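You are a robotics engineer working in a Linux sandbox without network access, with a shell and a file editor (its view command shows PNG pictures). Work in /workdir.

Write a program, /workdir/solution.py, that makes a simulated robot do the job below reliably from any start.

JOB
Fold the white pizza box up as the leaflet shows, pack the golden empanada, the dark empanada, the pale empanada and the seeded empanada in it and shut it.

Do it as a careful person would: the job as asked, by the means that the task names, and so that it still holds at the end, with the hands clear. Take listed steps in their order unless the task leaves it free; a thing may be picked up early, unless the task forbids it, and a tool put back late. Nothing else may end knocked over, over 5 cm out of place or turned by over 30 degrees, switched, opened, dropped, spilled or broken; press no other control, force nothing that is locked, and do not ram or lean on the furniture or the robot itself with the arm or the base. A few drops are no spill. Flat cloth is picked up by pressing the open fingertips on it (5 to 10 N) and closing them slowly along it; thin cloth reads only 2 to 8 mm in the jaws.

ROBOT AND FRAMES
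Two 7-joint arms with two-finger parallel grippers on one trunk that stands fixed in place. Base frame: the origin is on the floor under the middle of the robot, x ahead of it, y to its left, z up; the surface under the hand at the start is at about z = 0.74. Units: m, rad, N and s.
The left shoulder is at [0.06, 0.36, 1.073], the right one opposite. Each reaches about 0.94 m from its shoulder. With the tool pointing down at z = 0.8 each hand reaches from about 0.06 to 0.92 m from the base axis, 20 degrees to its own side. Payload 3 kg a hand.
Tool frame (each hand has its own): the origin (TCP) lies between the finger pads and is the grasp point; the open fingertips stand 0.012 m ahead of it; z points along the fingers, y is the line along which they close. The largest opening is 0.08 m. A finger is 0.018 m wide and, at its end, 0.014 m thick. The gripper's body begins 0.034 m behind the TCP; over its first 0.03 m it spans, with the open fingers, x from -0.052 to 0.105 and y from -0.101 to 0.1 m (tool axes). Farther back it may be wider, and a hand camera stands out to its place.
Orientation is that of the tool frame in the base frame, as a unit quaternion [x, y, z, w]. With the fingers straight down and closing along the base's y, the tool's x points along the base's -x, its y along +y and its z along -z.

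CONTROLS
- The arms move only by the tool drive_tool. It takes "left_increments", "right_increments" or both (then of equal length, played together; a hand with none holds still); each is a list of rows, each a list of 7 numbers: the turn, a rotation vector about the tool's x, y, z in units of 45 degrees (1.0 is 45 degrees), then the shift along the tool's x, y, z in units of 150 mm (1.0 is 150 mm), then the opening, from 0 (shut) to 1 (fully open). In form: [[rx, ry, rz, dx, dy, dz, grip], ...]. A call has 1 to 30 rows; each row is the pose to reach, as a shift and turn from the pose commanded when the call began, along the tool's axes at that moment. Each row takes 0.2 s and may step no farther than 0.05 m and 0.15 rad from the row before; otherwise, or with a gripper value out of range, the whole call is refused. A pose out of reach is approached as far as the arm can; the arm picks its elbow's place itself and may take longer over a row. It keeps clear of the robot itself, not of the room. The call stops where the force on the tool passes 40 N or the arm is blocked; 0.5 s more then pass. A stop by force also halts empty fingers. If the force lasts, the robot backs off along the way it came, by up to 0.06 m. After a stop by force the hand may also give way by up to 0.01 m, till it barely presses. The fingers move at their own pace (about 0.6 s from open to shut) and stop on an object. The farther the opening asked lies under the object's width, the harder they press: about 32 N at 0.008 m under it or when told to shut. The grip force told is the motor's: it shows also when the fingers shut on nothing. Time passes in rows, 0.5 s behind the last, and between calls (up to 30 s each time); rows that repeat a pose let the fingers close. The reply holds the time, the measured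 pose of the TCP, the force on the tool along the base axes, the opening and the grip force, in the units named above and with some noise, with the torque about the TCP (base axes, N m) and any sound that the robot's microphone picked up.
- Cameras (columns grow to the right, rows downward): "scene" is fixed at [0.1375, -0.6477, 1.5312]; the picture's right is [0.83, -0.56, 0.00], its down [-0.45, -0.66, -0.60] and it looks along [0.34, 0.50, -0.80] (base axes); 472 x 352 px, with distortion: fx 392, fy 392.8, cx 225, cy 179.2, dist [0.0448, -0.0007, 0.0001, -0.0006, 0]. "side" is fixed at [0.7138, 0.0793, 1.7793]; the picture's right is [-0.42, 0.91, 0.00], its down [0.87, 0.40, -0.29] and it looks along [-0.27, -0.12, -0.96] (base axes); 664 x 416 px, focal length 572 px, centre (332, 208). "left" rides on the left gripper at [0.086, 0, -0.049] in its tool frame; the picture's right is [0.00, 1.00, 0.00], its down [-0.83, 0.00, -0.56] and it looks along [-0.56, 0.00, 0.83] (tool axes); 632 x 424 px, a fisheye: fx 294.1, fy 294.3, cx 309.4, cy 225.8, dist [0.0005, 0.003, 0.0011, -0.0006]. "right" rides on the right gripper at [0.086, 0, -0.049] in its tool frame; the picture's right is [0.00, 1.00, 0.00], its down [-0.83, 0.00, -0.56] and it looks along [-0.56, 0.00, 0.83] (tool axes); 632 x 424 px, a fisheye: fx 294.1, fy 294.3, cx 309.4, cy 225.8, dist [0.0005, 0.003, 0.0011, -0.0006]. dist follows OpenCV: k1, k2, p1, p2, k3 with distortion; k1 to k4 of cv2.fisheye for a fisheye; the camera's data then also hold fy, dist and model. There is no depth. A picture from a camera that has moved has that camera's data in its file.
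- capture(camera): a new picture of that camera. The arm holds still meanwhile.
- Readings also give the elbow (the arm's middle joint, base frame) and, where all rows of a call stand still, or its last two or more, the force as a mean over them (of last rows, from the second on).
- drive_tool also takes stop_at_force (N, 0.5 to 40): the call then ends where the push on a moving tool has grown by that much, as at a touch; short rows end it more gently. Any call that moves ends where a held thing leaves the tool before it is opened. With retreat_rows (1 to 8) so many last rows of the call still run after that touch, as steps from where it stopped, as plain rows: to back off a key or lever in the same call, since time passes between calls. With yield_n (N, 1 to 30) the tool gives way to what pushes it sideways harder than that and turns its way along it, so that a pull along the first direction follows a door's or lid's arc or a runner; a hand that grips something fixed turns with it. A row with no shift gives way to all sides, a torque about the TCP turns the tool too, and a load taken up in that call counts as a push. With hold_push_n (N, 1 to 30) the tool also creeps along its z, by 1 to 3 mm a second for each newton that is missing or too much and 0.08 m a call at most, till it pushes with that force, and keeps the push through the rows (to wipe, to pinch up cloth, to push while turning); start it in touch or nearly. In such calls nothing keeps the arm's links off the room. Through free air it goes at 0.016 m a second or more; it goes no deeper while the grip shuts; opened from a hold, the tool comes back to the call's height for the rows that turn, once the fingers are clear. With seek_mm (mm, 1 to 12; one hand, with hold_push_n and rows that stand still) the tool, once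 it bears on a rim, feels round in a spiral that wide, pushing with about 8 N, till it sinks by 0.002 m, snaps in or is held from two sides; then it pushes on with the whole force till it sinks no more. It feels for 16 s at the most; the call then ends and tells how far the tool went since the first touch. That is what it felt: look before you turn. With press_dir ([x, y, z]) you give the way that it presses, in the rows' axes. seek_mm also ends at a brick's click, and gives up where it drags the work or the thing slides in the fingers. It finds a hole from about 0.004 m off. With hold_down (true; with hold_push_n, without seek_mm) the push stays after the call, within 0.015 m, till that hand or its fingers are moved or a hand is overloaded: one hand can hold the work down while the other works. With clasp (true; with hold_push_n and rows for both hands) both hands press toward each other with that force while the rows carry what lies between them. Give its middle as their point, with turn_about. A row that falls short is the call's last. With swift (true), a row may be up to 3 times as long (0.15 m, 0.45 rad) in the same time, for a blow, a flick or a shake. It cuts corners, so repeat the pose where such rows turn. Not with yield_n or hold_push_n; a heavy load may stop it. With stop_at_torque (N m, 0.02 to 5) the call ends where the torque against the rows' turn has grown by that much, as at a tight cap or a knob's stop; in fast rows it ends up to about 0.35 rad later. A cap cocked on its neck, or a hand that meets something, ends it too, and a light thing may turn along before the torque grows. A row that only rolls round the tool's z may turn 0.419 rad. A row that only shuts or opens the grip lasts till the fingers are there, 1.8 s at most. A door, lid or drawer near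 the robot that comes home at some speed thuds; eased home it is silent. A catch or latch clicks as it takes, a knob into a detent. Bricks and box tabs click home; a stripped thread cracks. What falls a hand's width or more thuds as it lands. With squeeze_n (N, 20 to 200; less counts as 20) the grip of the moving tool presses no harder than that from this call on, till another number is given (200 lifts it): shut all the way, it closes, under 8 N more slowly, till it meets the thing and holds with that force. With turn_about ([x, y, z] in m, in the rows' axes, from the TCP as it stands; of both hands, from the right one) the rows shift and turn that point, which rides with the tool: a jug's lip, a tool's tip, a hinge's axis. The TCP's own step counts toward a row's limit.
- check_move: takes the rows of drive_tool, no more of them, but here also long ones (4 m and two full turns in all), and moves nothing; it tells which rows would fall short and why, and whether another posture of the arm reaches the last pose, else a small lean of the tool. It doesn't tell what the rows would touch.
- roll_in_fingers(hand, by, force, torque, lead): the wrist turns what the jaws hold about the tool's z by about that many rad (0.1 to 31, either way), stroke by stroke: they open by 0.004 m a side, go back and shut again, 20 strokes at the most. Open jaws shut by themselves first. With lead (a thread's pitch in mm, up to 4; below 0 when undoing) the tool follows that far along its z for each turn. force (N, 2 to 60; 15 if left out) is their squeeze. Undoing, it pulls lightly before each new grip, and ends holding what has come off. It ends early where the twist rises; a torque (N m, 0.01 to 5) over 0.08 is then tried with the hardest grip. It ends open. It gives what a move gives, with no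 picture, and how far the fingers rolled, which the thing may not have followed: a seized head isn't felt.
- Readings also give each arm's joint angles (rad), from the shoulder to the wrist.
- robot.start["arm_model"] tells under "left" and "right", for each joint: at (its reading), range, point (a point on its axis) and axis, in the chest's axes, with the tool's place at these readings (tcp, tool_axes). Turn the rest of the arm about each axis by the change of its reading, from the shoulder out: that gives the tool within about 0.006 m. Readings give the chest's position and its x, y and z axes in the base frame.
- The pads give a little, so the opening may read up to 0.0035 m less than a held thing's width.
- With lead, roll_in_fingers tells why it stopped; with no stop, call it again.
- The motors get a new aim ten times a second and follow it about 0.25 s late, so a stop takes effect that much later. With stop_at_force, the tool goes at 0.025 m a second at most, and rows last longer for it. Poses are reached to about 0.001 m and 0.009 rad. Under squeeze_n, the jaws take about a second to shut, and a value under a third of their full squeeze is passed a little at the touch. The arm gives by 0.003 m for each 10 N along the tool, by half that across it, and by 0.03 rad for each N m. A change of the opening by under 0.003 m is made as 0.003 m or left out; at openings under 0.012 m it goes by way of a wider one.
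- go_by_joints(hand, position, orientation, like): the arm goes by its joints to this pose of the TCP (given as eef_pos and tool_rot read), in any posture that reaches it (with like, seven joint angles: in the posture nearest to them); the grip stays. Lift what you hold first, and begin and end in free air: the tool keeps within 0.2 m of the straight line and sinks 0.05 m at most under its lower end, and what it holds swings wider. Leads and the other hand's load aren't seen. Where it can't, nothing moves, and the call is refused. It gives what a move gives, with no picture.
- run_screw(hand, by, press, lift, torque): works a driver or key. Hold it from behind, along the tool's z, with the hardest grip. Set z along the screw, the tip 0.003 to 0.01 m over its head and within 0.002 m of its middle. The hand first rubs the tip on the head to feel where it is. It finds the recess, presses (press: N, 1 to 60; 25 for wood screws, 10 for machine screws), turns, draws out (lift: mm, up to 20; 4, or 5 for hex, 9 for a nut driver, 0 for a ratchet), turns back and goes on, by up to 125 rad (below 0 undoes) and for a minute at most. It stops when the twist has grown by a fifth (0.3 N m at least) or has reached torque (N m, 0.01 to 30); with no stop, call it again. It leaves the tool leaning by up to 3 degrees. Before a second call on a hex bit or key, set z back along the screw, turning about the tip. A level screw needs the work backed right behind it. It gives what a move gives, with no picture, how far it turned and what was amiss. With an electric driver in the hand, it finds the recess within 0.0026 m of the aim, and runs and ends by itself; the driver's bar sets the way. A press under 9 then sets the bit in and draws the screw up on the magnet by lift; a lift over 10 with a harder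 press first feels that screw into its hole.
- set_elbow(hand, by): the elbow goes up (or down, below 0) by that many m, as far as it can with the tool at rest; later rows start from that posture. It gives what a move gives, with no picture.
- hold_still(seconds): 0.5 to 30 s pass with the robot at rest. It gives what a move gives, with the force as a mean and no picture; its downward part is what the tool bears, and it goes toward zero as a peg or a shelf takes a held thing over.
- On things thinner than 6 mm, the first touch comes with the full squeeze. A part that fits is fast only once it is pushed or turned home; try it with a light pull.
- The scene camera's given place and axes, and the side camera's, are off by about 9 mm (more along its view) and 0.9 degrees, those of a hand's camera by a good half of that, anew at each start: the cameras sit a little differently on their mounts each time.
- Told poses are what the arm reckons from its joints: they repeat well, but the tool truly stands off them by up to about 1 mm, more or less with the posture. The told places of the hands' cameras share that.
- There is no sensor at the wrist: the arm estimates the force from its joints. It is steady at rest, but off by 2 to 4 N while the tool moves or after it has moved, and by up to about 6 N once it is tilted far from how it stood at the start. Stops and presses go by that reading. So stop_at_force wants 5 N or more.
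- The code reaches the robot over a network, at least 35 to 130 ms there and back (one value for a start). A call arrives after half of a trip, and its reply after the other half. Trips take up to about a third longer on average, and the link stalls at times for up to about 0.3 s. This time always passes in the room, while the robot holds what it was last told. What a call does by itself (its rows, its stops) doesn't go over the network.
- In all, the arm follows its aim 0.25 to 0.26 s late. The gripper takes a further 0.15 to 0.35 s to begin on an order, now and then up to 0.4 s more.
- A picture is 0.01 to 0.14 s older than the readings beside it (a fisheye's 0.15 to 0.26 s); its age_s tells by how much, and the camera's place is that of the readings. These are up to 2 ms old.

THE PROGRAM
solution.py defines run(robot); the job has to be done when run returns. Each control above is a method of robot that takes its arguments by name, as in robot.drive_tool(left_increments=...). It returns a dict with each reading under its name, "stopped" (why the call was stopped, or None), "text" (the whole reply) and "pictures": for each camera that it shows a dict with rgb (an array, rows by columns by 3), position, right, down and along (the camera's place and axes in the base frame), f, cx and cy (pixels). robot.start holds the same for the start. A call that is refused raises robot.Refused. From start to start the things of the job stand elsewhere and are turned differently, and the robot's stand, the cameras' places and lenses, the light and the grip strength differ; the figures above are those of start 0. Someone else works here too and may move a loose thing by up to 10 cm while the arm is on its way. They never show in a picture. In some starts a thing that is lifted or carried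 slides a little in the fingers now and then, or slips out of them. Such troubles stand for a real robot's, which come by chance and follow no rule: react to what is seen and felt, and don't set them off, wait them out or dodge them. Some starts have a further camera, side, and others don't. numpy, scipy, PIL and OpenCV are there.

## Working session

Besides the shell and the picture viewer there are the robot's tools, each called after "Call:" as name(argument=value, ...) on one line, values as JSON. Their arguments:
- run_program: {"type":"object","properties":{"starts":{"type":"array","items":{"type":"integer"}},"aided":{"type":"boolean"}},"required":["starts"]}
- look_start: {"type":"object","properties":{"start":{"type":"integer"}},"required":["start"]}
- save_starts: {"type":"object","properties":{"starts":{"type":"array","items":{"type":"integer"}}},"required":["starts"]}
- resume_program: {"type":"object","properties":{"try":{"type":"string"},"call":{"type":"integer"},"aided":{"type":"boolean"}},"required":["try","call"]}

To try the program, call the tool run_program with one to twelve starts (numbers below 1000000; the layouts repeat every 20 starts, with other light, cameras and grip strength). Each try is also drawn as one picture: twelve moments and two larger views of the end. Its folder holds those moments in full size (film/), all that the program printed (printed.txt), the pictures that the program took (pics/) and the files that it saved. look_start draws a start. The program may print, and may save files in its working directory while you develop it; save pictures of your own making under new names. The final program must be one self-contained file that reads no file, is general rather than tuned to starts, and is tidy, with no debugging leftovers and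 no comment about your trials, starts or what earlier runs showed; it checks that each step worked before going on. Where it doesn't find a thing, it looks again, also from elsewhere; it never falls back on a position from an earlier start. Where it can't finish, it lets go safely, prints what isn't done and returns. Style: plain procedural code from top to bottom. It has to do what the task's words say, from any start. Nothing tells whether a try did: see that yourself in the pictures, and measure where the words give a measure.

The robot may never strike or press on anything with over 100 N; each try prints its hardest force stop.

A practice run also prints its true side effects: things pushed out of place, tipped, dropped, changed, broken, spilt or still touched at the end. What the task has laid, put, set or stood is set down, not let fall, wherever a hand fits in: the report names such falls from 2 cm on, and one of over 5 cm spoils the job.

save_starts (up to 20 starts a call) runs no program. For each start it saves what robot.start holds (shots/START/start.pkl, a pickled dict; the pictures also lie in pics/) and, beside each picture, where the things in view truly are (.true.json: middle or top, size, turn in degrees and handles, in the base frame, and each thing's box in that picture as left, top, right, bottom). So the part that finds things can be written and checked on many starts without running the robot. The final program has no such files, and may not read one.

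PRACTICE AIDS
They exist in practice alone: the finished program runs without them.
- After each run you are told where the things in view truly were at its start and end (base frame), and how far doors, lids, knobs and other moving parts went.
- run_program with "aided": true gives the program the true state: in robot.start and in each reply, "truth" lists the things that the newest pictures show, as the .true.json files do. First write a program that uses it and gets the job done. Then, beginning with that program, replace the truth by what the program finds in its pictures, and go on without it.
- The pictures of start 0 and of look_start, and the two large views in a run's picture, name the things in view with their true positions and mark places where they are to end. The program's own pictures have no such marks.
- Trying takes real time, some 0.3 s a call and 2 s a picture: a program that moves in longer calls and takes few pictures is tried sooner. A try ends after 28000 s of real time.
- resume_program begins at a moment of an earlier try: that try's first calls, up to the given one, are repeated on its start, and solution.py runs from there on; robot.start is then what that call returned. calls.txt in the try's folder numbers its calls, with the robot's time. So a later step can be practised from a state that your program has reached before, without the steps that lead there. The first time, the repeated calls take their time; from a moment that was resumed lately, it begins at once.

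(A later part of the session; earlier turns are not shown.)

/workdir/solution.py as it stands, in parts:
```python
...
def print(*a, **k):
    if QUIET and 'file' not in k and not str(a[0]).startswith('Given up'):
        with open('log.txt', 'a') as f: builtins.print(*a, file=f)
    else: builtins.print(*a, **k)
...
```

Call:
run_program(starts=[3,23,63,83,18,38], aided=true)

```text
start 3: the program ran to its end; ended at 1085 s after 512 calls; force stops 0; side effects: none; picture: runs/081_start3/film.png
truly, at the start (base frame, m): white pizza box middle [0.532, -0.13, 0.741], turned 156.0 degrees; golden empanada middle [0.697, 0.368, 0.767], turned -41.0 degrees; white pizza box inside top [0.532, -0.132, 0.743], turned 156.0 degrees; dark empanada middle [0.65, 0.303, 0.767], turned -34.0 degrees; pale empanada middle [0.793, 0.294, 0.767], turned -32.0 degrees; seeded empanada middle [0.744, 0.231, 0.767], turned -39.0 degrees; leaflet middle [0.846, -0.231, 0.873], turned -89.0 degrees; white pizza box left side middle [0.648, -0.183, 0.741], turned to 0.0 degrees (shut 90.0, open 0.0); white pizza box left back ear middle [0.6, -0.289, 0.741], turned to 0.0 degrees (shut 90.0, open 0.0); white pizza box left front ear middle [0.697, -0.076, 0.741], turned to -0.0 degrees (shut 90.0, open 0.0); white pizza box back wall middle [0.484, -0.237, 0.741], turned to -0.0 degrees (shut 90.0, open 0.0); white pizza box front wall middle [0.581, -0.023, 0.741], turned to -0.0 degrees (shut 90.0, open 0.0); white pizza box left lid wing middle [0.543, -0.39, 0.741], turned to 0.0 degrees (shut 90.0, open 0.0); white pizza box wall top middle [0.593, 0.003, 0.741], turned to -0.0 degrees (shut 90.0, open 0.0); serving board middle [0.718, 0.297, 0.747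], turned -127.0 degrees; white pizza box inner wall middle [0.604, 0.029, 0.741], turned to -0.0 degrees (shut 90.0, open 0.0)
truly, at the end (base frame, m): white pizza box middle [0.532, -0.13, 0.741], turned 156.0 degrees; golden empanada middle [0.697, 0.368, 0.767], turned -41.0 degrees; white pizza box inside top [0.532, -0.132, 0.743], turned 156.0 degrees; dark empanada middle [0.65, 0.303, 0.767], turned -34.0 degrees; pale empanada middle [0.793, 0.294, 0.767], turned -32.0 degrees; seeded empanada middle [0.744, 0.231, 0.767], turned -39.0 degrees; white pizza box front wall middle [0.581, -0.023, 0.741], turned to -0.0 degrees (shut 90.0, open 0.0); white pizza box wall top middle [0.593, 0.003, 0.741], turned to -0.0 degrees (shut 90.0, open 0.0); white pizza box left side middle [0.648, -0.183, 0.741], turned to 0.0 degrees (shut 90.0, open 0.0); white pizza box inner wall middle [0.604, 0.029, 0.741], turned to -0.0 degrees (shut 90.0, open 0.0); white pizza box left front ear middle [0.697, -0.076, 0.741], turned to -0.0 degrees (shut 90.0, open 0.0); white pizza box right side middle [0.417, -0.078, 0.741], turned to 0.0 degrees (shut 90.0, open 0.0); white pizza box right front ear middle [0.465, 0.029, 0.741], turned to -0.0 degrees (shut 90.0, open 0.0); white pizza box back wall middle [0.484, -0.237, 0.741], turned to -0.0 degrees (shut 90.0, open 0.0); white pizza box left back ear middle [0.6, -0.289, 0.741], turned to 0.0 degrees (shut 90.0, open 0.0); white pizza box lid flap middle [0.394, -0.437, 0.741], turned to 0.0 degrees (shut 90.0, open 0.0)
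truly, parts that move: white pizza box left side turns from 90 (shut) to 0 (open) degrees: 0 at the start, 0 to 0 on the way, 0 at the end; white pizza box left back ear turns from 90 (shut) to 0 (open) degrees: 0 at the start, 0 to 0 on the way, 0 at the end; white pizza box left front ear turns from 90 (shut) to 0 (open) degrees: -0 at the start, -0 to -0 on the way, -0 at the end; white pizza box back wall turns from 90 (shut) to 0 (open) degrees: -0 at the start, -0 to -0 on the way, -0 at the end; white pizza box front wall turns from 90 (shut) to 0 (open) degrees: -0 at the start, -0 to -0 on the way, -0 at the end; white pizza box left lid wing turns from 90 (shut) to 0 (open) degrees: 0 at the start, 0 to 0 on the way, 0 at the end; white pizza box wall top turns from 90 (shut) to 0 (open) degrees: -0 at the start, -0 to -0 on the way, -0 at the end; white pizza box inner wall turns from 90 (shut) to 0 (open) degrees: -0 at the start, -0 to -0 on the way, -0 at the end

start 23: the program ran to its end; ended at 1098 s after 511 calls; force stops 0; side effects: none; picture: runs/081_start23/film.png
truly, at the start (base frame, m): white pizza box middle [0.532, -0.13, 0.741], turned 156.0 degrees; golden empanada middle [0.696, 0.368, 0.767], turned -41.0 degrees; white pizza box inside top [0.532, -0.132, 0.743], turned 156.0 degrees; dark empanada middle [0.65, 0.303, 0.767], turned -34.0 degrees; pale empanada middle [0.793, 0.294, 0.767], turned -32.0 degrees; seeded empanada middle [0.744, 0.231, 0.767], turned -39.0 degrees; serving board middle [0.718, 0.297, 0.747], turned -127.0 degrees; white pizza box front wall middle [0.581, -0.023, 0.741], turned to -0.0 degrees (shut 90.0, open 0.0); white pizza box right side middle [0.417, -0.078,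 0.741], turned to 0.0 degrees (shut 90.0, open 0.0); white pizza box wall top middle [0.593, 0.003, 0.741], turned to -0.0 degrees (shut 90.0, open 0.0); white pizza box left side middle [0.648, -0.183, 0.741], turned to 0.0 degrees (shut 90.0, open 0.0); white pizza box right front ear middle [0.465, 0.029, 0.741], turned to -0.0 degrees (shut 90.0, open 0.0); white pizza box inner wall middle [0.604, 0.029, 0.741], turned to -0.0 degrees (shut 90.0, open 0.0); white pizza box back wall middle [0.484, -0.237, 0.741], turned to -0.0 degrees (shut 90.0, open 0.0); white pizza box left front ear middle [0.697, -0.075, 0.741], turned to -0.0 degrees (shut 90.0, open 0.0); white pizza box right back ear middle [0.369, -0.184, 0.741], turned to 0.0 degrees (shut 90.0, open 0.0)
truly, at the end (base frame, m): white pizza box middle [0.532, -0.13, 0.741], turned 156.0 degrees; golden empanada middle [0.696, 0.368, 0.767], turned -41.0 degrees; white pizza box inside top [0.532, -0.132, 0.743], turned 156.0 degrees; dark empanada middle [0.65, 0.303, 0.767], turned -34.0 degrees; pale empanada middle [0.793, 0.294, 0.767], turned -32.0 degrees; seeded empanada middle [0.744, 0.231, 0.767], turned -39.0 degrees; white pizza box front wall middle [0.581, -0.023, 0.741], turned to -0.0 degrees (shut 90.0, open 0.0); white pizza box wall top middle [0.593, 0.003, 0.741], turned to -0.0 degrees (shut 90.0, open 0.0); white pizza box inner wall middle [0.604, 0.029, 0.741], turned to -0.0 degrees (shut 90.0, open 0.0); white pizza box left front ear middle [0.697, -0.075, 0.741], turned to -0.0 degrees (shut 90.0, open 0.0); white pizza box left side middle [0.648, -0.183, 0.741], turned to 0.0 degrees (shut 90.0, open 0.0); white pizza box right front ear middle [0.465, 0.029, 0.741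], turned to -0.0 degrees (shut 90.0, open 0.0); white pizza box right side middle [0.417, -0.078, 0.741], turned to 0.0 degrees (shut 90.0, open 0.0); white pizza box back wall middle [0.484, -0.237, 0.741], turned to -0.0 degrees (shut 90.0, open 0.0); white pizza box lid flap middle [0.394, -0.437, 0.741], turned to 0.0 degrees (shut 90.0, open 0.0); white pizza box left back ear middle [0.6, -0.289, 0.741], turned to 0.0 degrees (shut 90.0, open 0.0)
truly, parts that move: white pizza box front wall turns from 90 (shut) to 0 (open) degrees: -0 at the start, -0 to -0 on the way, -0 at the end; white pizza box right side turns from 90 (shut) to 0 (open) degrees: 0 at the start, 0 to 0 on the way, 0 at the end; white pizza box wall top turns from 90 (shut) to 0 (open) degrees: -0 at the start, -0 to -0 on the way, -0 at the end; white pizza box left side turns from 90 (shut) to 0 (open) degrees: 0 at the start, 0 to 0 on the way, 0 at the end; white pizza box right front ear turns from 90 (shut) to 0 (open) degrees: -0 at the start, -0 to -0 on the way, -0 at the end; white pizza box inner wall turns from 90 (shut) to 0 (open) degrees: -0 at the start, -0 to -0 on the way, -0 at the end; white pizza box back wall turns from 90 (shut) to 0 (open) degrees: -0 at the start, -0 to -0 on the way, -0 at the end; white pizza box left front ear turns from 90 (shut) to 0 (open) degrees: -0 at the start, -0 to -0 on the way, -0 at the end

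start 63: the program ran to its end; ended at 1102 s after 518 calls; force stops 0; side effects: none; picture: runs/081_start63/film.png
truly, at the start (base frame, m): white pizza box middle [0.532, -0.13, 0.741], turned 156.0 degrees; golden empanada middle [0.697, 0.368, 0.767], turned -41.0 degrees; white pizza box inside top [0.532, -0.132, 0.743], turned 156.0 degrees; dark empanada middle [0.65, 0.303, 0.767], turned -34.0 degrees; pale empanada middle [0.793, 0.294, 0.767], turned -32.0 degrees; seeded empanada middle [0.744, 0.231, 0.767], turned -39.0 degrees; white pizza box left side middle [0.648, -0.183, 0.741], turned to 0.0 degrees (shut 90.0, open 0.0); serving board middle [0.718, 0.297, 0.747], turned -127.0 degrees; white pizza box back wall middle [0.484, -0.237, 0.741], turned to -0.0 degrees (shut 90.0, open 0.0); white pizza box left back ear middle [0.6, -0.289, 0.741], turned to 0.0 degrees (shut 90.0, open 0.0); white pizza box front wall middle [0.581, -0.023, 0.741], turned to -0.0 degrees (shut 90.0, open 0.0); white pizza box left front ear middle [0.697, -0.076, 0.741], turned to -0.0 degrees (shut 90.0, open 0.0); leaflet middle [0.846, -0.231, 0.873], turned -89.0 degrees; white pizza box wall top middle [0.593, 0.003, 0.741], turned to -0.0 degrees (shut 90.0, open 0.0); white pizza box right side middle [0.417, -0.078, 0.741], turned to 0.0 degrees (shut 90.0, open 0.0); white pizza box right back ear middle [0.369, -0.184, 0.741], turned to 0.0 degrees (shut 90.0, open 0.0)
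truly, at the end (base frame, m): white pizza box middle [0.532, -0.13, 0.741], turned 156.0 degrees; golden empanada middle [0.697, 0.368, 0.767], turned -41.0 degrees; white pizza box inside top [0.532, -0.132, 0.743], turned 156.0 degrees; dark empanada middle [0.65, 0.303, 0.767], turned -34.0 degrees; pale empanada middle [0.793, 0.294, 0.767], turned -32.0 degrees; seeded empanada middle [0.744, 0.231, 0.767], turned -39.0 degrees; white pizza box front wall middle [0.581, -0.023, 0.741], turned to -0.0 degrees (shut 90.0, open 0.0); white pizza box left side middle [0.648, -0.183, 0.741], turned to 0.0 degrees (shut 90.0, open 0.0); white pizza box wall top middle [0.593, 0.003, 0.741], turned to -0.0 degrees (shut 90.0, open 0.0); white pizza box left front ear middle [0.697, -0.076, 0.741], turned to -0.0 degrees (shut 90.0, open 0.0); white pizza box back wall middle [0.484, -0.237, 0.741], turned to -0.0 degrees (shut 90.0, open 0.0); white pizza box inner wall middle [0.604, 0.029, 0.741], turned to -0.0 degrees (shut 90.0, open 0.0); white pizza box right side middle [0.417, -0.078, 0.741], turned to 0.0 degrees (shut 90.0, open 0.0); white pizza box left back ear middle [0.6, -0.289, 0.741], turned to 0.0 degrees (shut 90.0, open 0.0); white pizza box right front ear middle [0.465, 0.029, 0.741], turned to -0.0 degrees (shut 90.0, open 0.0); white pizza box lid flap middle [0.394, -0.437, 0.741], turned to 0.0 degrees (shut 90.0, open 0.0)
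truly, parts that move: white pizza box left side turns from 90 (shut) to 0 (open) degrees: 0 at the start, 0 to 0 on the way, 0 at the end; white pizza box back wall turns from 90 (shut) to 0 (open) degrees: -0 at the start, -0 to -0 on the way, -0 at the end; white pizza box left back ear turns from 90 (shut) to 0 (open) degrees: 0 at the start, 0 to 0 on the way, 0 at the end; white pizza box front wall turns from 90 (shut) to 0 (open) degrees: -0 at the start, -0 to -0 on the way, -0 at the end; white pizza box left front ear turns from 90 (shut) to 0 (open) degrees: -0 at the start, -0 to -0 on the way, -0 at the end; white pizza box wall top turns from 90 (shut) to 0 (open) degrees: -0 at the start, -0 to -0 on the way, -0 at the end; white pizza box right side turns from 90 (shut) to 0 (open) degrees: 0 at the start, 0 to 0 on the way, 0 at the end; white pizza box right back ear turns from 90 (shut) to 0 (open) degrees: 0 at the start, 0 to 0 on the way, 0 at the end

start 83: the program ran to its end; ended at 1133 s after 519 calls; force stops 0; side effects: none; picture: runs/081_start83/film.png
truly, at the start (base frame, m): white pizza box middle [0.532, -0.13, 0.741], turned 156.0 degrees; golden empanada middle [0.697, 0.368, 0.767], turned -41.0 degrees; white pizza box inside top [0.532, -0.132, 0.743], turned 156.0 degrees; dark empanada middle [0.65, 0.303, 0.767], turned -34.0 degrees; pale empanada middle [0.793, 0.294, 0.767], turned -32.0 degrees; seeded empanada middle [0.744, 0.231, 0.767], turned -39.0 degrees; white pizza box left side middle [0.648, -0.183, 0.741], turned to 0.0 degrees (shut 90.0, open 0.0); white pizza box left back ear middle [0.6, -0.289, 0.741], turned to 0.0 degrees (shut 90.0, open 0.0); white pizza box back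 wall middle [0.484, -0.237, 0.741], turned to -0.0 degrees (shut 90.0, open 0.0); white pizza box left front ear middle [0.697, -0.076, 0.741], turned to -0.0 degrees (shut 90.0, open 0.0); leaflet middle [0.846, -0.231, 0.873], turned -89.0 degrees; white pizza box front wall middle [0.581, -0.023, 0.741], turned to -0.0 degrees (shut 90.0, open 0.0); white pizza box wall top middle [0.593, 0.003, 0.741], turned to -0.0 degrees (shut 90.0, open 0.0); white pizza box left lid wing middle [0.543, -0.39, 0.741], turned to 0.0 degrees (shut 90.0, open 0.0); white pizza box right side middle [0.417, -0.078, 0.741], turned to 0.0 degrees (shut 90.0, open 0.0); white pizza box lid middle [0.438, -0.339, 0.741], turned to 0.0 degrees (shut 90.0, open 0.0)
truly, at the end (base frame, m): white pizza box middle [0.532, -0.13, 0.741], turned 156.0 degrees; golden empanada middle [0.697, 0.368, 0.767], turned -41.0 degrees; white pizza box inside top [0.532, -0.132, 0.743], turned 156.0 degrees; dark empanada middle [0.65, 0.303, 0.767], turned -34.0 degrees; pale empanada middle [0.793, 0.294, 0.767], turned -32.0 degrees; seeded empanada middle [0.744, 0.231, 0.767], turned -39.0 degrees; white pizza box front wall middle [0.581, -0.023, 0.741], turned to -0.0 degrees (shut 90.0, open 0.0); white pizza box right side middle [0.417, -0.078, 0.741], turned to 0.0 degrees (shut 90.0, open 0.0); white pizza box wall top middle [0.593, 0.003, 0.741], turned to -0.0 degrees (shut 90.0, open 0.0); white pizza box back wall middle [0.484, -0.237, 0.741], turned to -0.0 degrees (shut 90.0, open 0.0); white pizza box right front ear middle [0.465, 0.029, 0.741], turned to -0.0 degrees (shut 90.0, open 0.0); white pizza box left side middle [0.648, -0.183, 0.741], turned to 0.0 degrees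 (shut 90.0, open 0.0); white pizza box inner wall middle [0.604, 0.029, 0.741], turned to -0.0 degrees (shut 90.0, open 0.0); white pizza box left front ear middle [0.697, -0.076, 0.741], turned to -0.0 degrees (shut 90.0, open 0.0); white pizza box right back ear middle [0.369, -0.184, 0.741], turned to 0.0 degrees (shut 90.0, open 0.0); white pizza box left back ear middle [0.6, -0.289, 0.741], turned to 0.0 degrees (shut 90.0, open 0.0)
truly, parts that move: white pizza box left side turns from 90 (shut) to 0 (open) degrees: 0 at the start, 0 to 0 on the way, 0 at the end; white pizza box left back ear turns from 90 (shut) to 0 (open) degrees: 0 at the start, 0 to 0 on the way, 0 at the end; white pizza box back wall turns from 90 (shut) to 0 (open) degrees: -0 at the start, -0 to -0 on the way, -0 at the end; white pizza box left front ear turns from 90 (shut) to 0 (open) degrees: -0 at the start, -0 to -0 on the way, -0 at the end; white pizza box front wall turns from 90 (shut) to 0 (open) degrees: -0 at the start, -0 to -0 on the way, -0 at the end; white pizza box wall top turns from 90 (shut) to 0 (open) degrees: -0 at the start, -0 to -0 on the way, -0 at the end; white pizza box left lid wing turns from 90 (shut) to 0 (open) degrees: 0 at the start, 0 to 0 on the way, 0 at the end; white pizza box right side turns from 90 (shut) to 0 (open) degrees: 0 at the start, 0 to 0 on the way, 0 at the end

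start 18: the program ran to its end; ended at 1157 s after 515 calls; force stops 0; side effects: none; picture: runs/081_start18/film.png
truly, at the start (base frame, m): white pizza box middle [0.542, -0.082, 0.741], turned 177.0 degrees; golden empanada middle [0.73, 0.349, 0.767], turned -169.0 degrees; white pizza box inside top [0.542, -0.084, 0.743], turned 177.0 degrees; dark empanada middle [0.708, 0.426, 0.767], turned -162.0 degrees; pale empanada middle [0.613, 0.318, 0.767], turned -160.0 degrees; seeded empanada middle [0.594, 0.396, 0.767], turned -167.0 degrees; serving board middle [0.661, 0.375, 0.747], turned 105.0 degrees; white pizza box left side middle [0.669, -0.088, 0.741], turned to 0.0 degrees (shut 90.0, open 0.0); white pizza box back wall middle [0.537, -0.199, 0.741], turned to -0.0 degrees (shut 90.0, open 0.0); white pizza box left back ear middle [0.663, -0.205, 0.741], turned to 0.0 degrees (shut 90.0, open 0.0); white pizza box front wall middle [0.548, 0.035, 0.741], turned to -0.0 degrees (shut 90.0, open 0.0); white pizza box left front ear middle [0.675, 0.029, 0.741], turned to -0.0 degrees (shut 90.0, open 0.0); white pizza box wall top middle [0.549, 0.064, 0.741], turned to -0.0 degrees (shut 90.0, open 0.0); white pizza box right side middle [0.415, -0.076, 0.741], turned to 0.0 degrees (shut 90.0, open 0.0); white pizza box right back ear middle [0.41, -0.192, 0.741], turned to 0.0 degrees (shut 90.0, open 0.0); white pizza box inner wall middle [0.551, 0.092, 0.741], turned to -0.0 degrees (shut 90.0, open 0.0)
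truly, at the end (base frame, m): white pizza box middle [0.542, -0.082, 0.741], turned 177.0 degrees; golden empanada middle [0.73, 0.349, 0.767], turned -169.0 degrees; white pizza box inside top [0.542, -0.084, 0.743], turned 177.0 degrees; dark empanada middle [0.708, 0.426, 0.767], turned -162.0 degrees; pale empanada middle [0.613, 0.318, 0.767], turned -160.0 degrees; seeded empanada middle [0.594, 0.396, 0.767], turned -167.0 degrees; white pizza box back wall middle [0.537, -0.199, 0.741], turned to -0.0 degrees (shut 90.0, open 0.0); white pizza box left back ear middle [0.663, -0.205, 0.741], turned to 0.0 degrees (shut 90.0, open 0.0); white pizza box right back ear middle [0.41, -0.192, 0.741], turned to 0.0 degrees (shut 90.0, open 0.0); white pizza box left side middle [0.669, -0.088, 0.741], turned to 0.0 degrees (shut 90.0, open 0.0); white pizza box right side middle [0.415, -0.076, 0.741], turned to 0.0 degrees (shut 90.0, open 0.0); white pizza box lid middle [0.531, -0.311, 0.741], turned to 0.0 degrees (shut 90.0, open 0.0); white pizza box front wall middle [0.548, 0.035, 0.741], turned to -0.0 degrees (shut 90.0, open 0.0); white pizza box left lid wing middle [0.648, -0.32, 0.741], turned to 0.0 degrees (shut 90.0, open 0.0); white pizza box right lid wing middle [0.414, -0.309, 0.741], turned to 0.0 degrees (shut 90.0, open 0.0); white pizza box wall top middle [0.549, 0.064, 0.741], turned to -0.0 degrees (shut 90.0, open 0.0)
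truly, parts that move: white pizza box left side turns from 90 (shut) to 0 (open) degrees: 0 at the start, 0 to 0 on the way, 0 at the end; white pizza box back wall turns from 90 (shut) to 0 (open) degrees: -0 at the start, -0 to -0 on the way, -0 at the end; white pizza box left back ear turns from 90 (shut) to 0 (open) degrees: 0 at the start, 0 to 0 on the way, 0 at the end; white pizza box front wall turns from 90 (shut) to 0 (open) degrees: -0 at the start, -0 to -0 on the way, -0 at the end; white pizza box left front ear turns from 90 (shut) to 0 (open) degrees: -0 at the start, -0 to -0 on the way, -0 at the end; white pizza box wall top turns from 90 (shut) to 0 (open) degrees: -0 at the start, -0 to -0 on the way, -0 at the end; white pizza box right side turns from 90 (shut) to 0 (open) degrees: 0 at the start, 0 to 0 on the way, 0 at the end; white pizza box right back ear turns from 90 (shut) to 0 (open) degrees: 0 at the start, 0 to 0 on the way, 0 at the end

start 38: the program ran to its end; ended at 1135 s after 516 calls; force stops 0; side effects: none; picture: runs/081_start38/film.png
truly, at the start (base frame, m): white pizza box middle [0.542, -0.082, 0.741], turned 177.0 degrees; golden empanada middle [0.731, 0.349, 0.767], turned -169.0 degrees; white pizza box inside top [0.542, -0.084, 0.743], turned 177.0 degrees; dark empanada middle [0.708, 0.426, 0.767], turned -162.0 degrees; pale empanada middle [0.613, 0.318, 0.767], turned -160.0 degrees; seeded empanada middle [0.594, 0.396, 0.767], turned -167.0 degrees; white pizza box left side middle [0.669, -0.088, 0.741], turned to 0.0 degrees (shut 90.0, open 0.0); white pizza box left front ear middle [0.675, 0.029, 0.741], turned to -0.0 degrees (shut 90.0, open 0.0); white pizza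 box front wall middle [0.548, 0.035, 0.741], turned to -0.0 degrees (shut 90.0, open 0.0); white pizza box wall top middle [0.55, 0.064, 0.741], turned to -0.0 degrees (shut 90.0, open 0.0); white pizza box left back ear middle [0.663, -0.205, 0.741], turned to 0.0 degrees (shut 90.0, open 0.0); white pizza box inner wall middle [0.551, 0.092, 0.741], turned to -0.0 degrees (shut 90.0, open 0.0); white pizza box back wall middle [0.537, -0.199, 0.741], turned to -0.0 degrees (shut 90.0, open 0.0); serving board middle [0.662, 0.375, 0.747], turned 105.0 degrees; leaflet middle [0.959, -0.05, 0.873], turned -91.0 degrees; white pizza box right side middle [0.415, -0.076, 0.741], turned to 0.0 degrees (shut 90.0, open 0.0)
truly, at the end (base frame, m): white pizza box middle [0.542, -0.082, 0.741], turned 177.0 degrees; golden empanada middle [0.731, 0.349, 0.767], turned -169.0 degrees; white pizza box inside top [0.542, -0.084, 0.743], turned 177.0 degrees; dark empanada middle [0.708, 0.426, 0.767], turned -162.0 degrees; pale empanada middle [0.613, 0.318, 0.767], turned -160.0 degrees; seeded empanada middle [0.594, 0.396, 0.767], turned -167.0 degrees; white pizza box back wall middle [0.537, -0.199, 0.741], turned to -0.0 degrees (shut 90.0, open 0.0); white pizza box left side middle [0.669, -0.088, 0.741], turned to 0.0 degrees (shut 90.0, open 0.0); white pizza box front wall middle [0.548, 0.035, 0.741], turned to -0.0 degrees (shut 90.0, open 0.0); white pizza box right side middle [0.415, -0.076, 0.741], turned to 0.0 degrees (shut 90.0, open 0.0); white pizza box left back ear middle [0.663, -0.205, 0.741], turned to 0.0 degrees (shut 90.0, open 0.0); white pizza box wall top middle [0.55, 0.064, 0.741], turned to -0.0 degrees (shut 90.0, open 0.0); white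 pizza box left front ear middle [0.675, 0.029, 0.741], turned to -0.0 degrees (shut 90.0, open 0.0); white pizza box right back ear middle [0.41, -0.192, 0.741], turned to 0.0 degrees (shut 90.0, open 0.0); white pizza box inner wall middle [0.551, 0.092, 0.741], turned to -0.0 degrees (shut 90.0, open 0.0); white pizza box right front ear middle [0.421, 0.042, 0.741], turned to -0.0 degrees (shut 90.0, open 0.0)
truly, parts that move: white pizza box left side turns from 90 (shut) to 0 (open) degrees: 0 at the start, 0 to 0 on the way, 0 at the end; white pizza box left front ear turns from 90 (shut) to 0 (open) degrees: -0 at the start, -0 to -0 on the way, -0 at the end; white pizza box front wall turns from 90 (shut) to 0 (open) degrees: -0 at the start, -0 to -0 on the way, -0 at the end; white pizza box wall top turns from 90 (shut) to 0 (open) degrees: -0 at the start, -0 to -0 on the way, -0 at the end; white pizza box left back ear turns from 90 (shut) to 0 (open) degrees: 0 at the start, 0 to 0 on the way, 0 at the end; white pizza box inner wall turns from 90 (shut) to 0 (open) degrees: -0 at the start, -0 to -0 on the way, -0 at the end; white pizza box back wall turns from 90 (shut) to 0 (open) degrees: -0 at the start, -0 to -0 on the way, -0 at the end; white pizza box right side turns from 90 (shut) to 0 (open) degrees: 0 at the start, 0 to 0 on the way, 0 at the end
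```

```bash
cd /workdir && cp v/solution_075.py solution.py; cat runs/081*/log.txt | grep -c TRIAL; cat runs/081*/log.txt | grep TRIAL | grep -v "OOR 0 parks 0 ok" | sort -k2,3 | cut -c1-150; cat runs/081*/log.txt | grep TRIAL | python3 -c "
import sys,re
n=0
for l in sys.stdin:
    g=[[float(x) for x in m.split()] for m in re.findall(r'\[([^\]]*)\]',l)]
    if 'OOR 0 parks 0 ok' in l and len(g)==3 and g[2][1]<0: n+=1; print('neg',l.strip()[:110]) if n<8 else 0
print(n)"
```

```text
204
TRIAL [  0.29   0.25 142.45] 3 [-1.  -0.7  2. ] [-1.4 -0.9  2.3] OOR 1 parks 0 ok
TRIAL [  0.29   0.4  176.7 ] 0 OOR 3 parks 0 TROUBLE the left hand does not reach its place
TRIAL [  0.3    0.29 239.58] 2 OOR 6 parks 0 TROUBLE the left hand does not reach its place
TRIAL [  0.3    0.36 225.95] 0 OOR 3 parks 0 TROUBLE the left hand does not reach its place
TRIAL [  0.3    0.4  172.37] 2 OOR 3 parks 0 TROUBLE the left hand does not reach its place
TRIAL [  0.3    0.4  329.84] 0 OOR 3 parks 0 TROUBLE the left hand does not reach its place
TRIAL [  0.3    0.41 205.28] 1 OOR 3 parks 0 TROUBLE the left hand does not reach its place
TRIAL [  0.3    0.42 271.27] 0 OOR 6 parks 0 TROUBLE the left hand does not reach its place
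TRIAL [  0.3    0.46 337.67] 0 OOR 3 parks 0 TROUBLE the left hand does not reach its place
TRIAL [  0.31   0.31 254.34] 3 OOR 4 parks 0 TROUBLE the left hand does not reach its place
TRIAL [  0.31   0.36 253.28] 1 OOR 6 parks 0 TROUBLE the left hand does not reach its place
TRIAL [  0.31   0.38 240.91] 3 OOR 6 parks 0 TROUBLE the left hand does not reach its place
TRIAL [  0.31   0.39 297.27] 2 OOR 3 parks 0 TROUBLE the left hand does not reach its place
TRIAL [  0.32   0.29 225.52] 1 [-0.9 -1.4  2. ] [-1.3 -1.5  1.9] OOR 3 parks 0 ok
TRIAL [  0.45   0.17 112.35] 0 [0.3 0.4 0.1] [0.8 0.9 0. ] OOR 1 parks 0 ok
TRIAL [ 0.28  0.45 71.47] 3 OOR 6 parks 0 TROUBLE the left hand does not reach its place
TRIAL [ 0.29  0.32 71.8 ] 2 OOR 6 parks 0 TROUBLE the left hand does not reach its place
TRIAL [ 0.29  0.36 93.85] 3 OOR 6 parks 0 TROUBLE the left hand does not reach its place
TRIAL [ 0.29  0.47 88.07] 2 OOR 6 parks 0 TROUBLE the left hand does not reach its place
TRIAL [ 0.3   0.4  68.15] 2 OOR 6 parks 0 TROUBLE the left hand does not reach its place
TRIAL [ 0.33  0.35 60.96] 2 OOR 7 parks 0 TROUBLE the left hand does not reach its place
TRIAL [ 0.33  0.36 57.83] 0 OOR 6 parks 0 TROUBLE the left hand does not reach its place
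TRIAL [ 0.34  0.41 99.72] 3 [ 1.  -0.1 -1.3] [ 1.2  0.7 -0.4] OOR 2 parks 0 ok
neg TRIAL [ 0.31  0.22 61.38] 3 [-1.1 -0.6  2.1] [-1.5 -1.   2.3] OOR 0 parks 0 ok
neg TRIAL [  0.32   0.24 240.01] 3 [-1.2 -0.6  2.1] [-1.3 -1.2  2.1] OOR 0 parks 0 ok
neg TRIAL [ 0.31  0.22 73.77] 2 [-1.1 -0.7  2.1] [-1.4 -1.2  2.1] OOR 0 parks 0 ok
neg TRIAL [0.32 0.42 6.58] 1 [-2.2 -0.4  2.4] [-1.4 -1.   2.3] OOR 0 parks 0 ok
neg TRIAL [  0.33   0.34 149.87] 0 [-1.9 -0.4  2.4] [-1.6 -1.1  2.3] OOR 0 parks 0 ok
neg TRIAL [  0.33   0.27 110.23] 1 [-1.3 -0.6  2.1] [-1.6 -1.   2.4] OOR 0 parks 0 ok
neg TRIAL [  0.29   0.22 298.65] 1 [-1.5 -0.4  2.4] [-1.4 -1.1  2.3] OOR 0 parks 0 ok
17
```

```bash
cd /workdir && ls && cat build.sh && wc -l src/*.py
```

```text
__pycache__
build.sh
ce.py
cf.py
cl.py
dv.py
exp.py
feas.py
jm.py
jumps.py
kin.py
lay.pkl
lib0.py
lib1.py
mock.py
pics
runs
s1.txt
s2.txt
s3.py
shots
solution.py
src
src071
src072
src074
srch.py
start0
t1.py
t2.py
t3.py
t4.py
t5.py
t6.py
t7.py
t8.py
v
vt.py
#!/bin/bash
# usage: build.sh final | dev [extra files...]   (RESUME=path/state_N.pkl)
cd /workdir/src; cat [a-c]_*.py d_see.py [e-z]_*.py > ../solution.py
if [ "$1" != final ]; then shift; echo "RESUME = '$RESUME'" >> ../solution.py; cat dev_hook.py "$@" >> ../solution.py; fi
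cd ..; python3 -m py_compile solution.py; python3 -m pyflakes solution.py 2>/dev/null | grep -v redefinition; wc -l solution.py
   40 src/a_head.py
  184 src/b_move.py
   79 src/c_model.py
  240 src/d_see.py
   40 src/dev_g.py
   97 src/dev_hook.py
   17 src/dev_r.py
   29 src/dev_s.py
   16 src/dev_survey.py
   14 src/dev_truth.py
   21 src/dev_w.py
    1 src/dev_x.py
   85 src/e_plan.py
  135 src/f_look.py
  282 src/g_fold.py
   93 src/h_lid.py
  228 src/i_pack.py
   69 src/z_run.py
 1670 total
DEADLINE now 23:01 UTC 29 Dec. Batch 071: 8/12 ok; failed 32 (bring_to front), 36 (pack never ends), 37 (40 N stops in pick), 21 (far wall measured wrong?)
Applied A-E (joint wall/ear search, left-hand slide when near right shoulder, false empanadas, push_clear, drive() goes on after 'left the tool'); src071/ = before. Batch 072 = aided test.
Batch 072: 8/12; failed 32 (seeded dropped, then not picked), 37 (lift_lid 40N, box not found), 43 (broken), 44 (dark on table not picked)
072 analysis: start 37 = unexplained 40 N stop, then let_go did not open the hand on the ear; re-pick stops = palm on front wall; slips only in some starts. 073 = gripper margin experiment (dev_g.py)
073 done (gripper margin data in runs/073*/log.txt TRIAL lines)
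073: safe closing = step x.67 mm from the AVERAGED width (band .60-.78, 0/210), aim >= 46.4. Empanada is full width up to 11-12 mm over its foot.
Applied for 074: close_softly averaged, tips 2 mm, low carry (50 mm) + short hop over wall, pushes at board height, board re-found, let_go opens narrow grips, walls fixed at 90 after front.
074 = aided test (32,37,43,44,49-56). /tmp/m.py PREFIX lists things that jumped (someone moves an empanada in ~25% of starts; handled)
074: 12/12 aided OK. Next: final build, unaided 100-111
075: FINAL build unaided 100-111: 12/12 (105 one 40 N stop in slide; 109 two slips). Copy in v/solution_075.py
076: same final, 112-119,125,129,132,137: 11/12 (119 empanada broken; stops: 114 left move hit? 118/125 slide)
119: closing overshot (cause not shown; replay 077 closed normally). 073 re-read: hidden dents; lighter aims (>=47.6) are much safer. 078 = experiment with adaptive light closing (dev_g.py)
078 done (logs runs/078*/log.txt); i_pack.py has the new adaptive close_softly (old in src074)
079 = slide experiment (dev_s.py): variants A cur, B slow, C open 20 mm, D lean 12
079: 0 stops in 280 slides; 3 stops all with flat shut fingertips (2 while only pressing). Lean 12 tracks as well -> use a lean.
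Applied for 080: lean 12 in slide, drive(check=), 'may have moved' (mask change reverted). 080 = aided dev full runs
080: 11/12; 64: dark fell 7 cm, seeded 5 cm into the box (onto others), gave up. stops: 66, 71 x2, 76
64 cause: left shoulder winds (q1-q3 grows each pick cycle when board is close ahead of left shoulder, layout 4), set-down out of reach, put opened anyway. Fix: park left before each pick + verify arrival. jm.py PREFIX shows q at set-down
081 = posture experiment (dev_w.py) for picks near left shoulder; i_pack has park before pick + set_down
```

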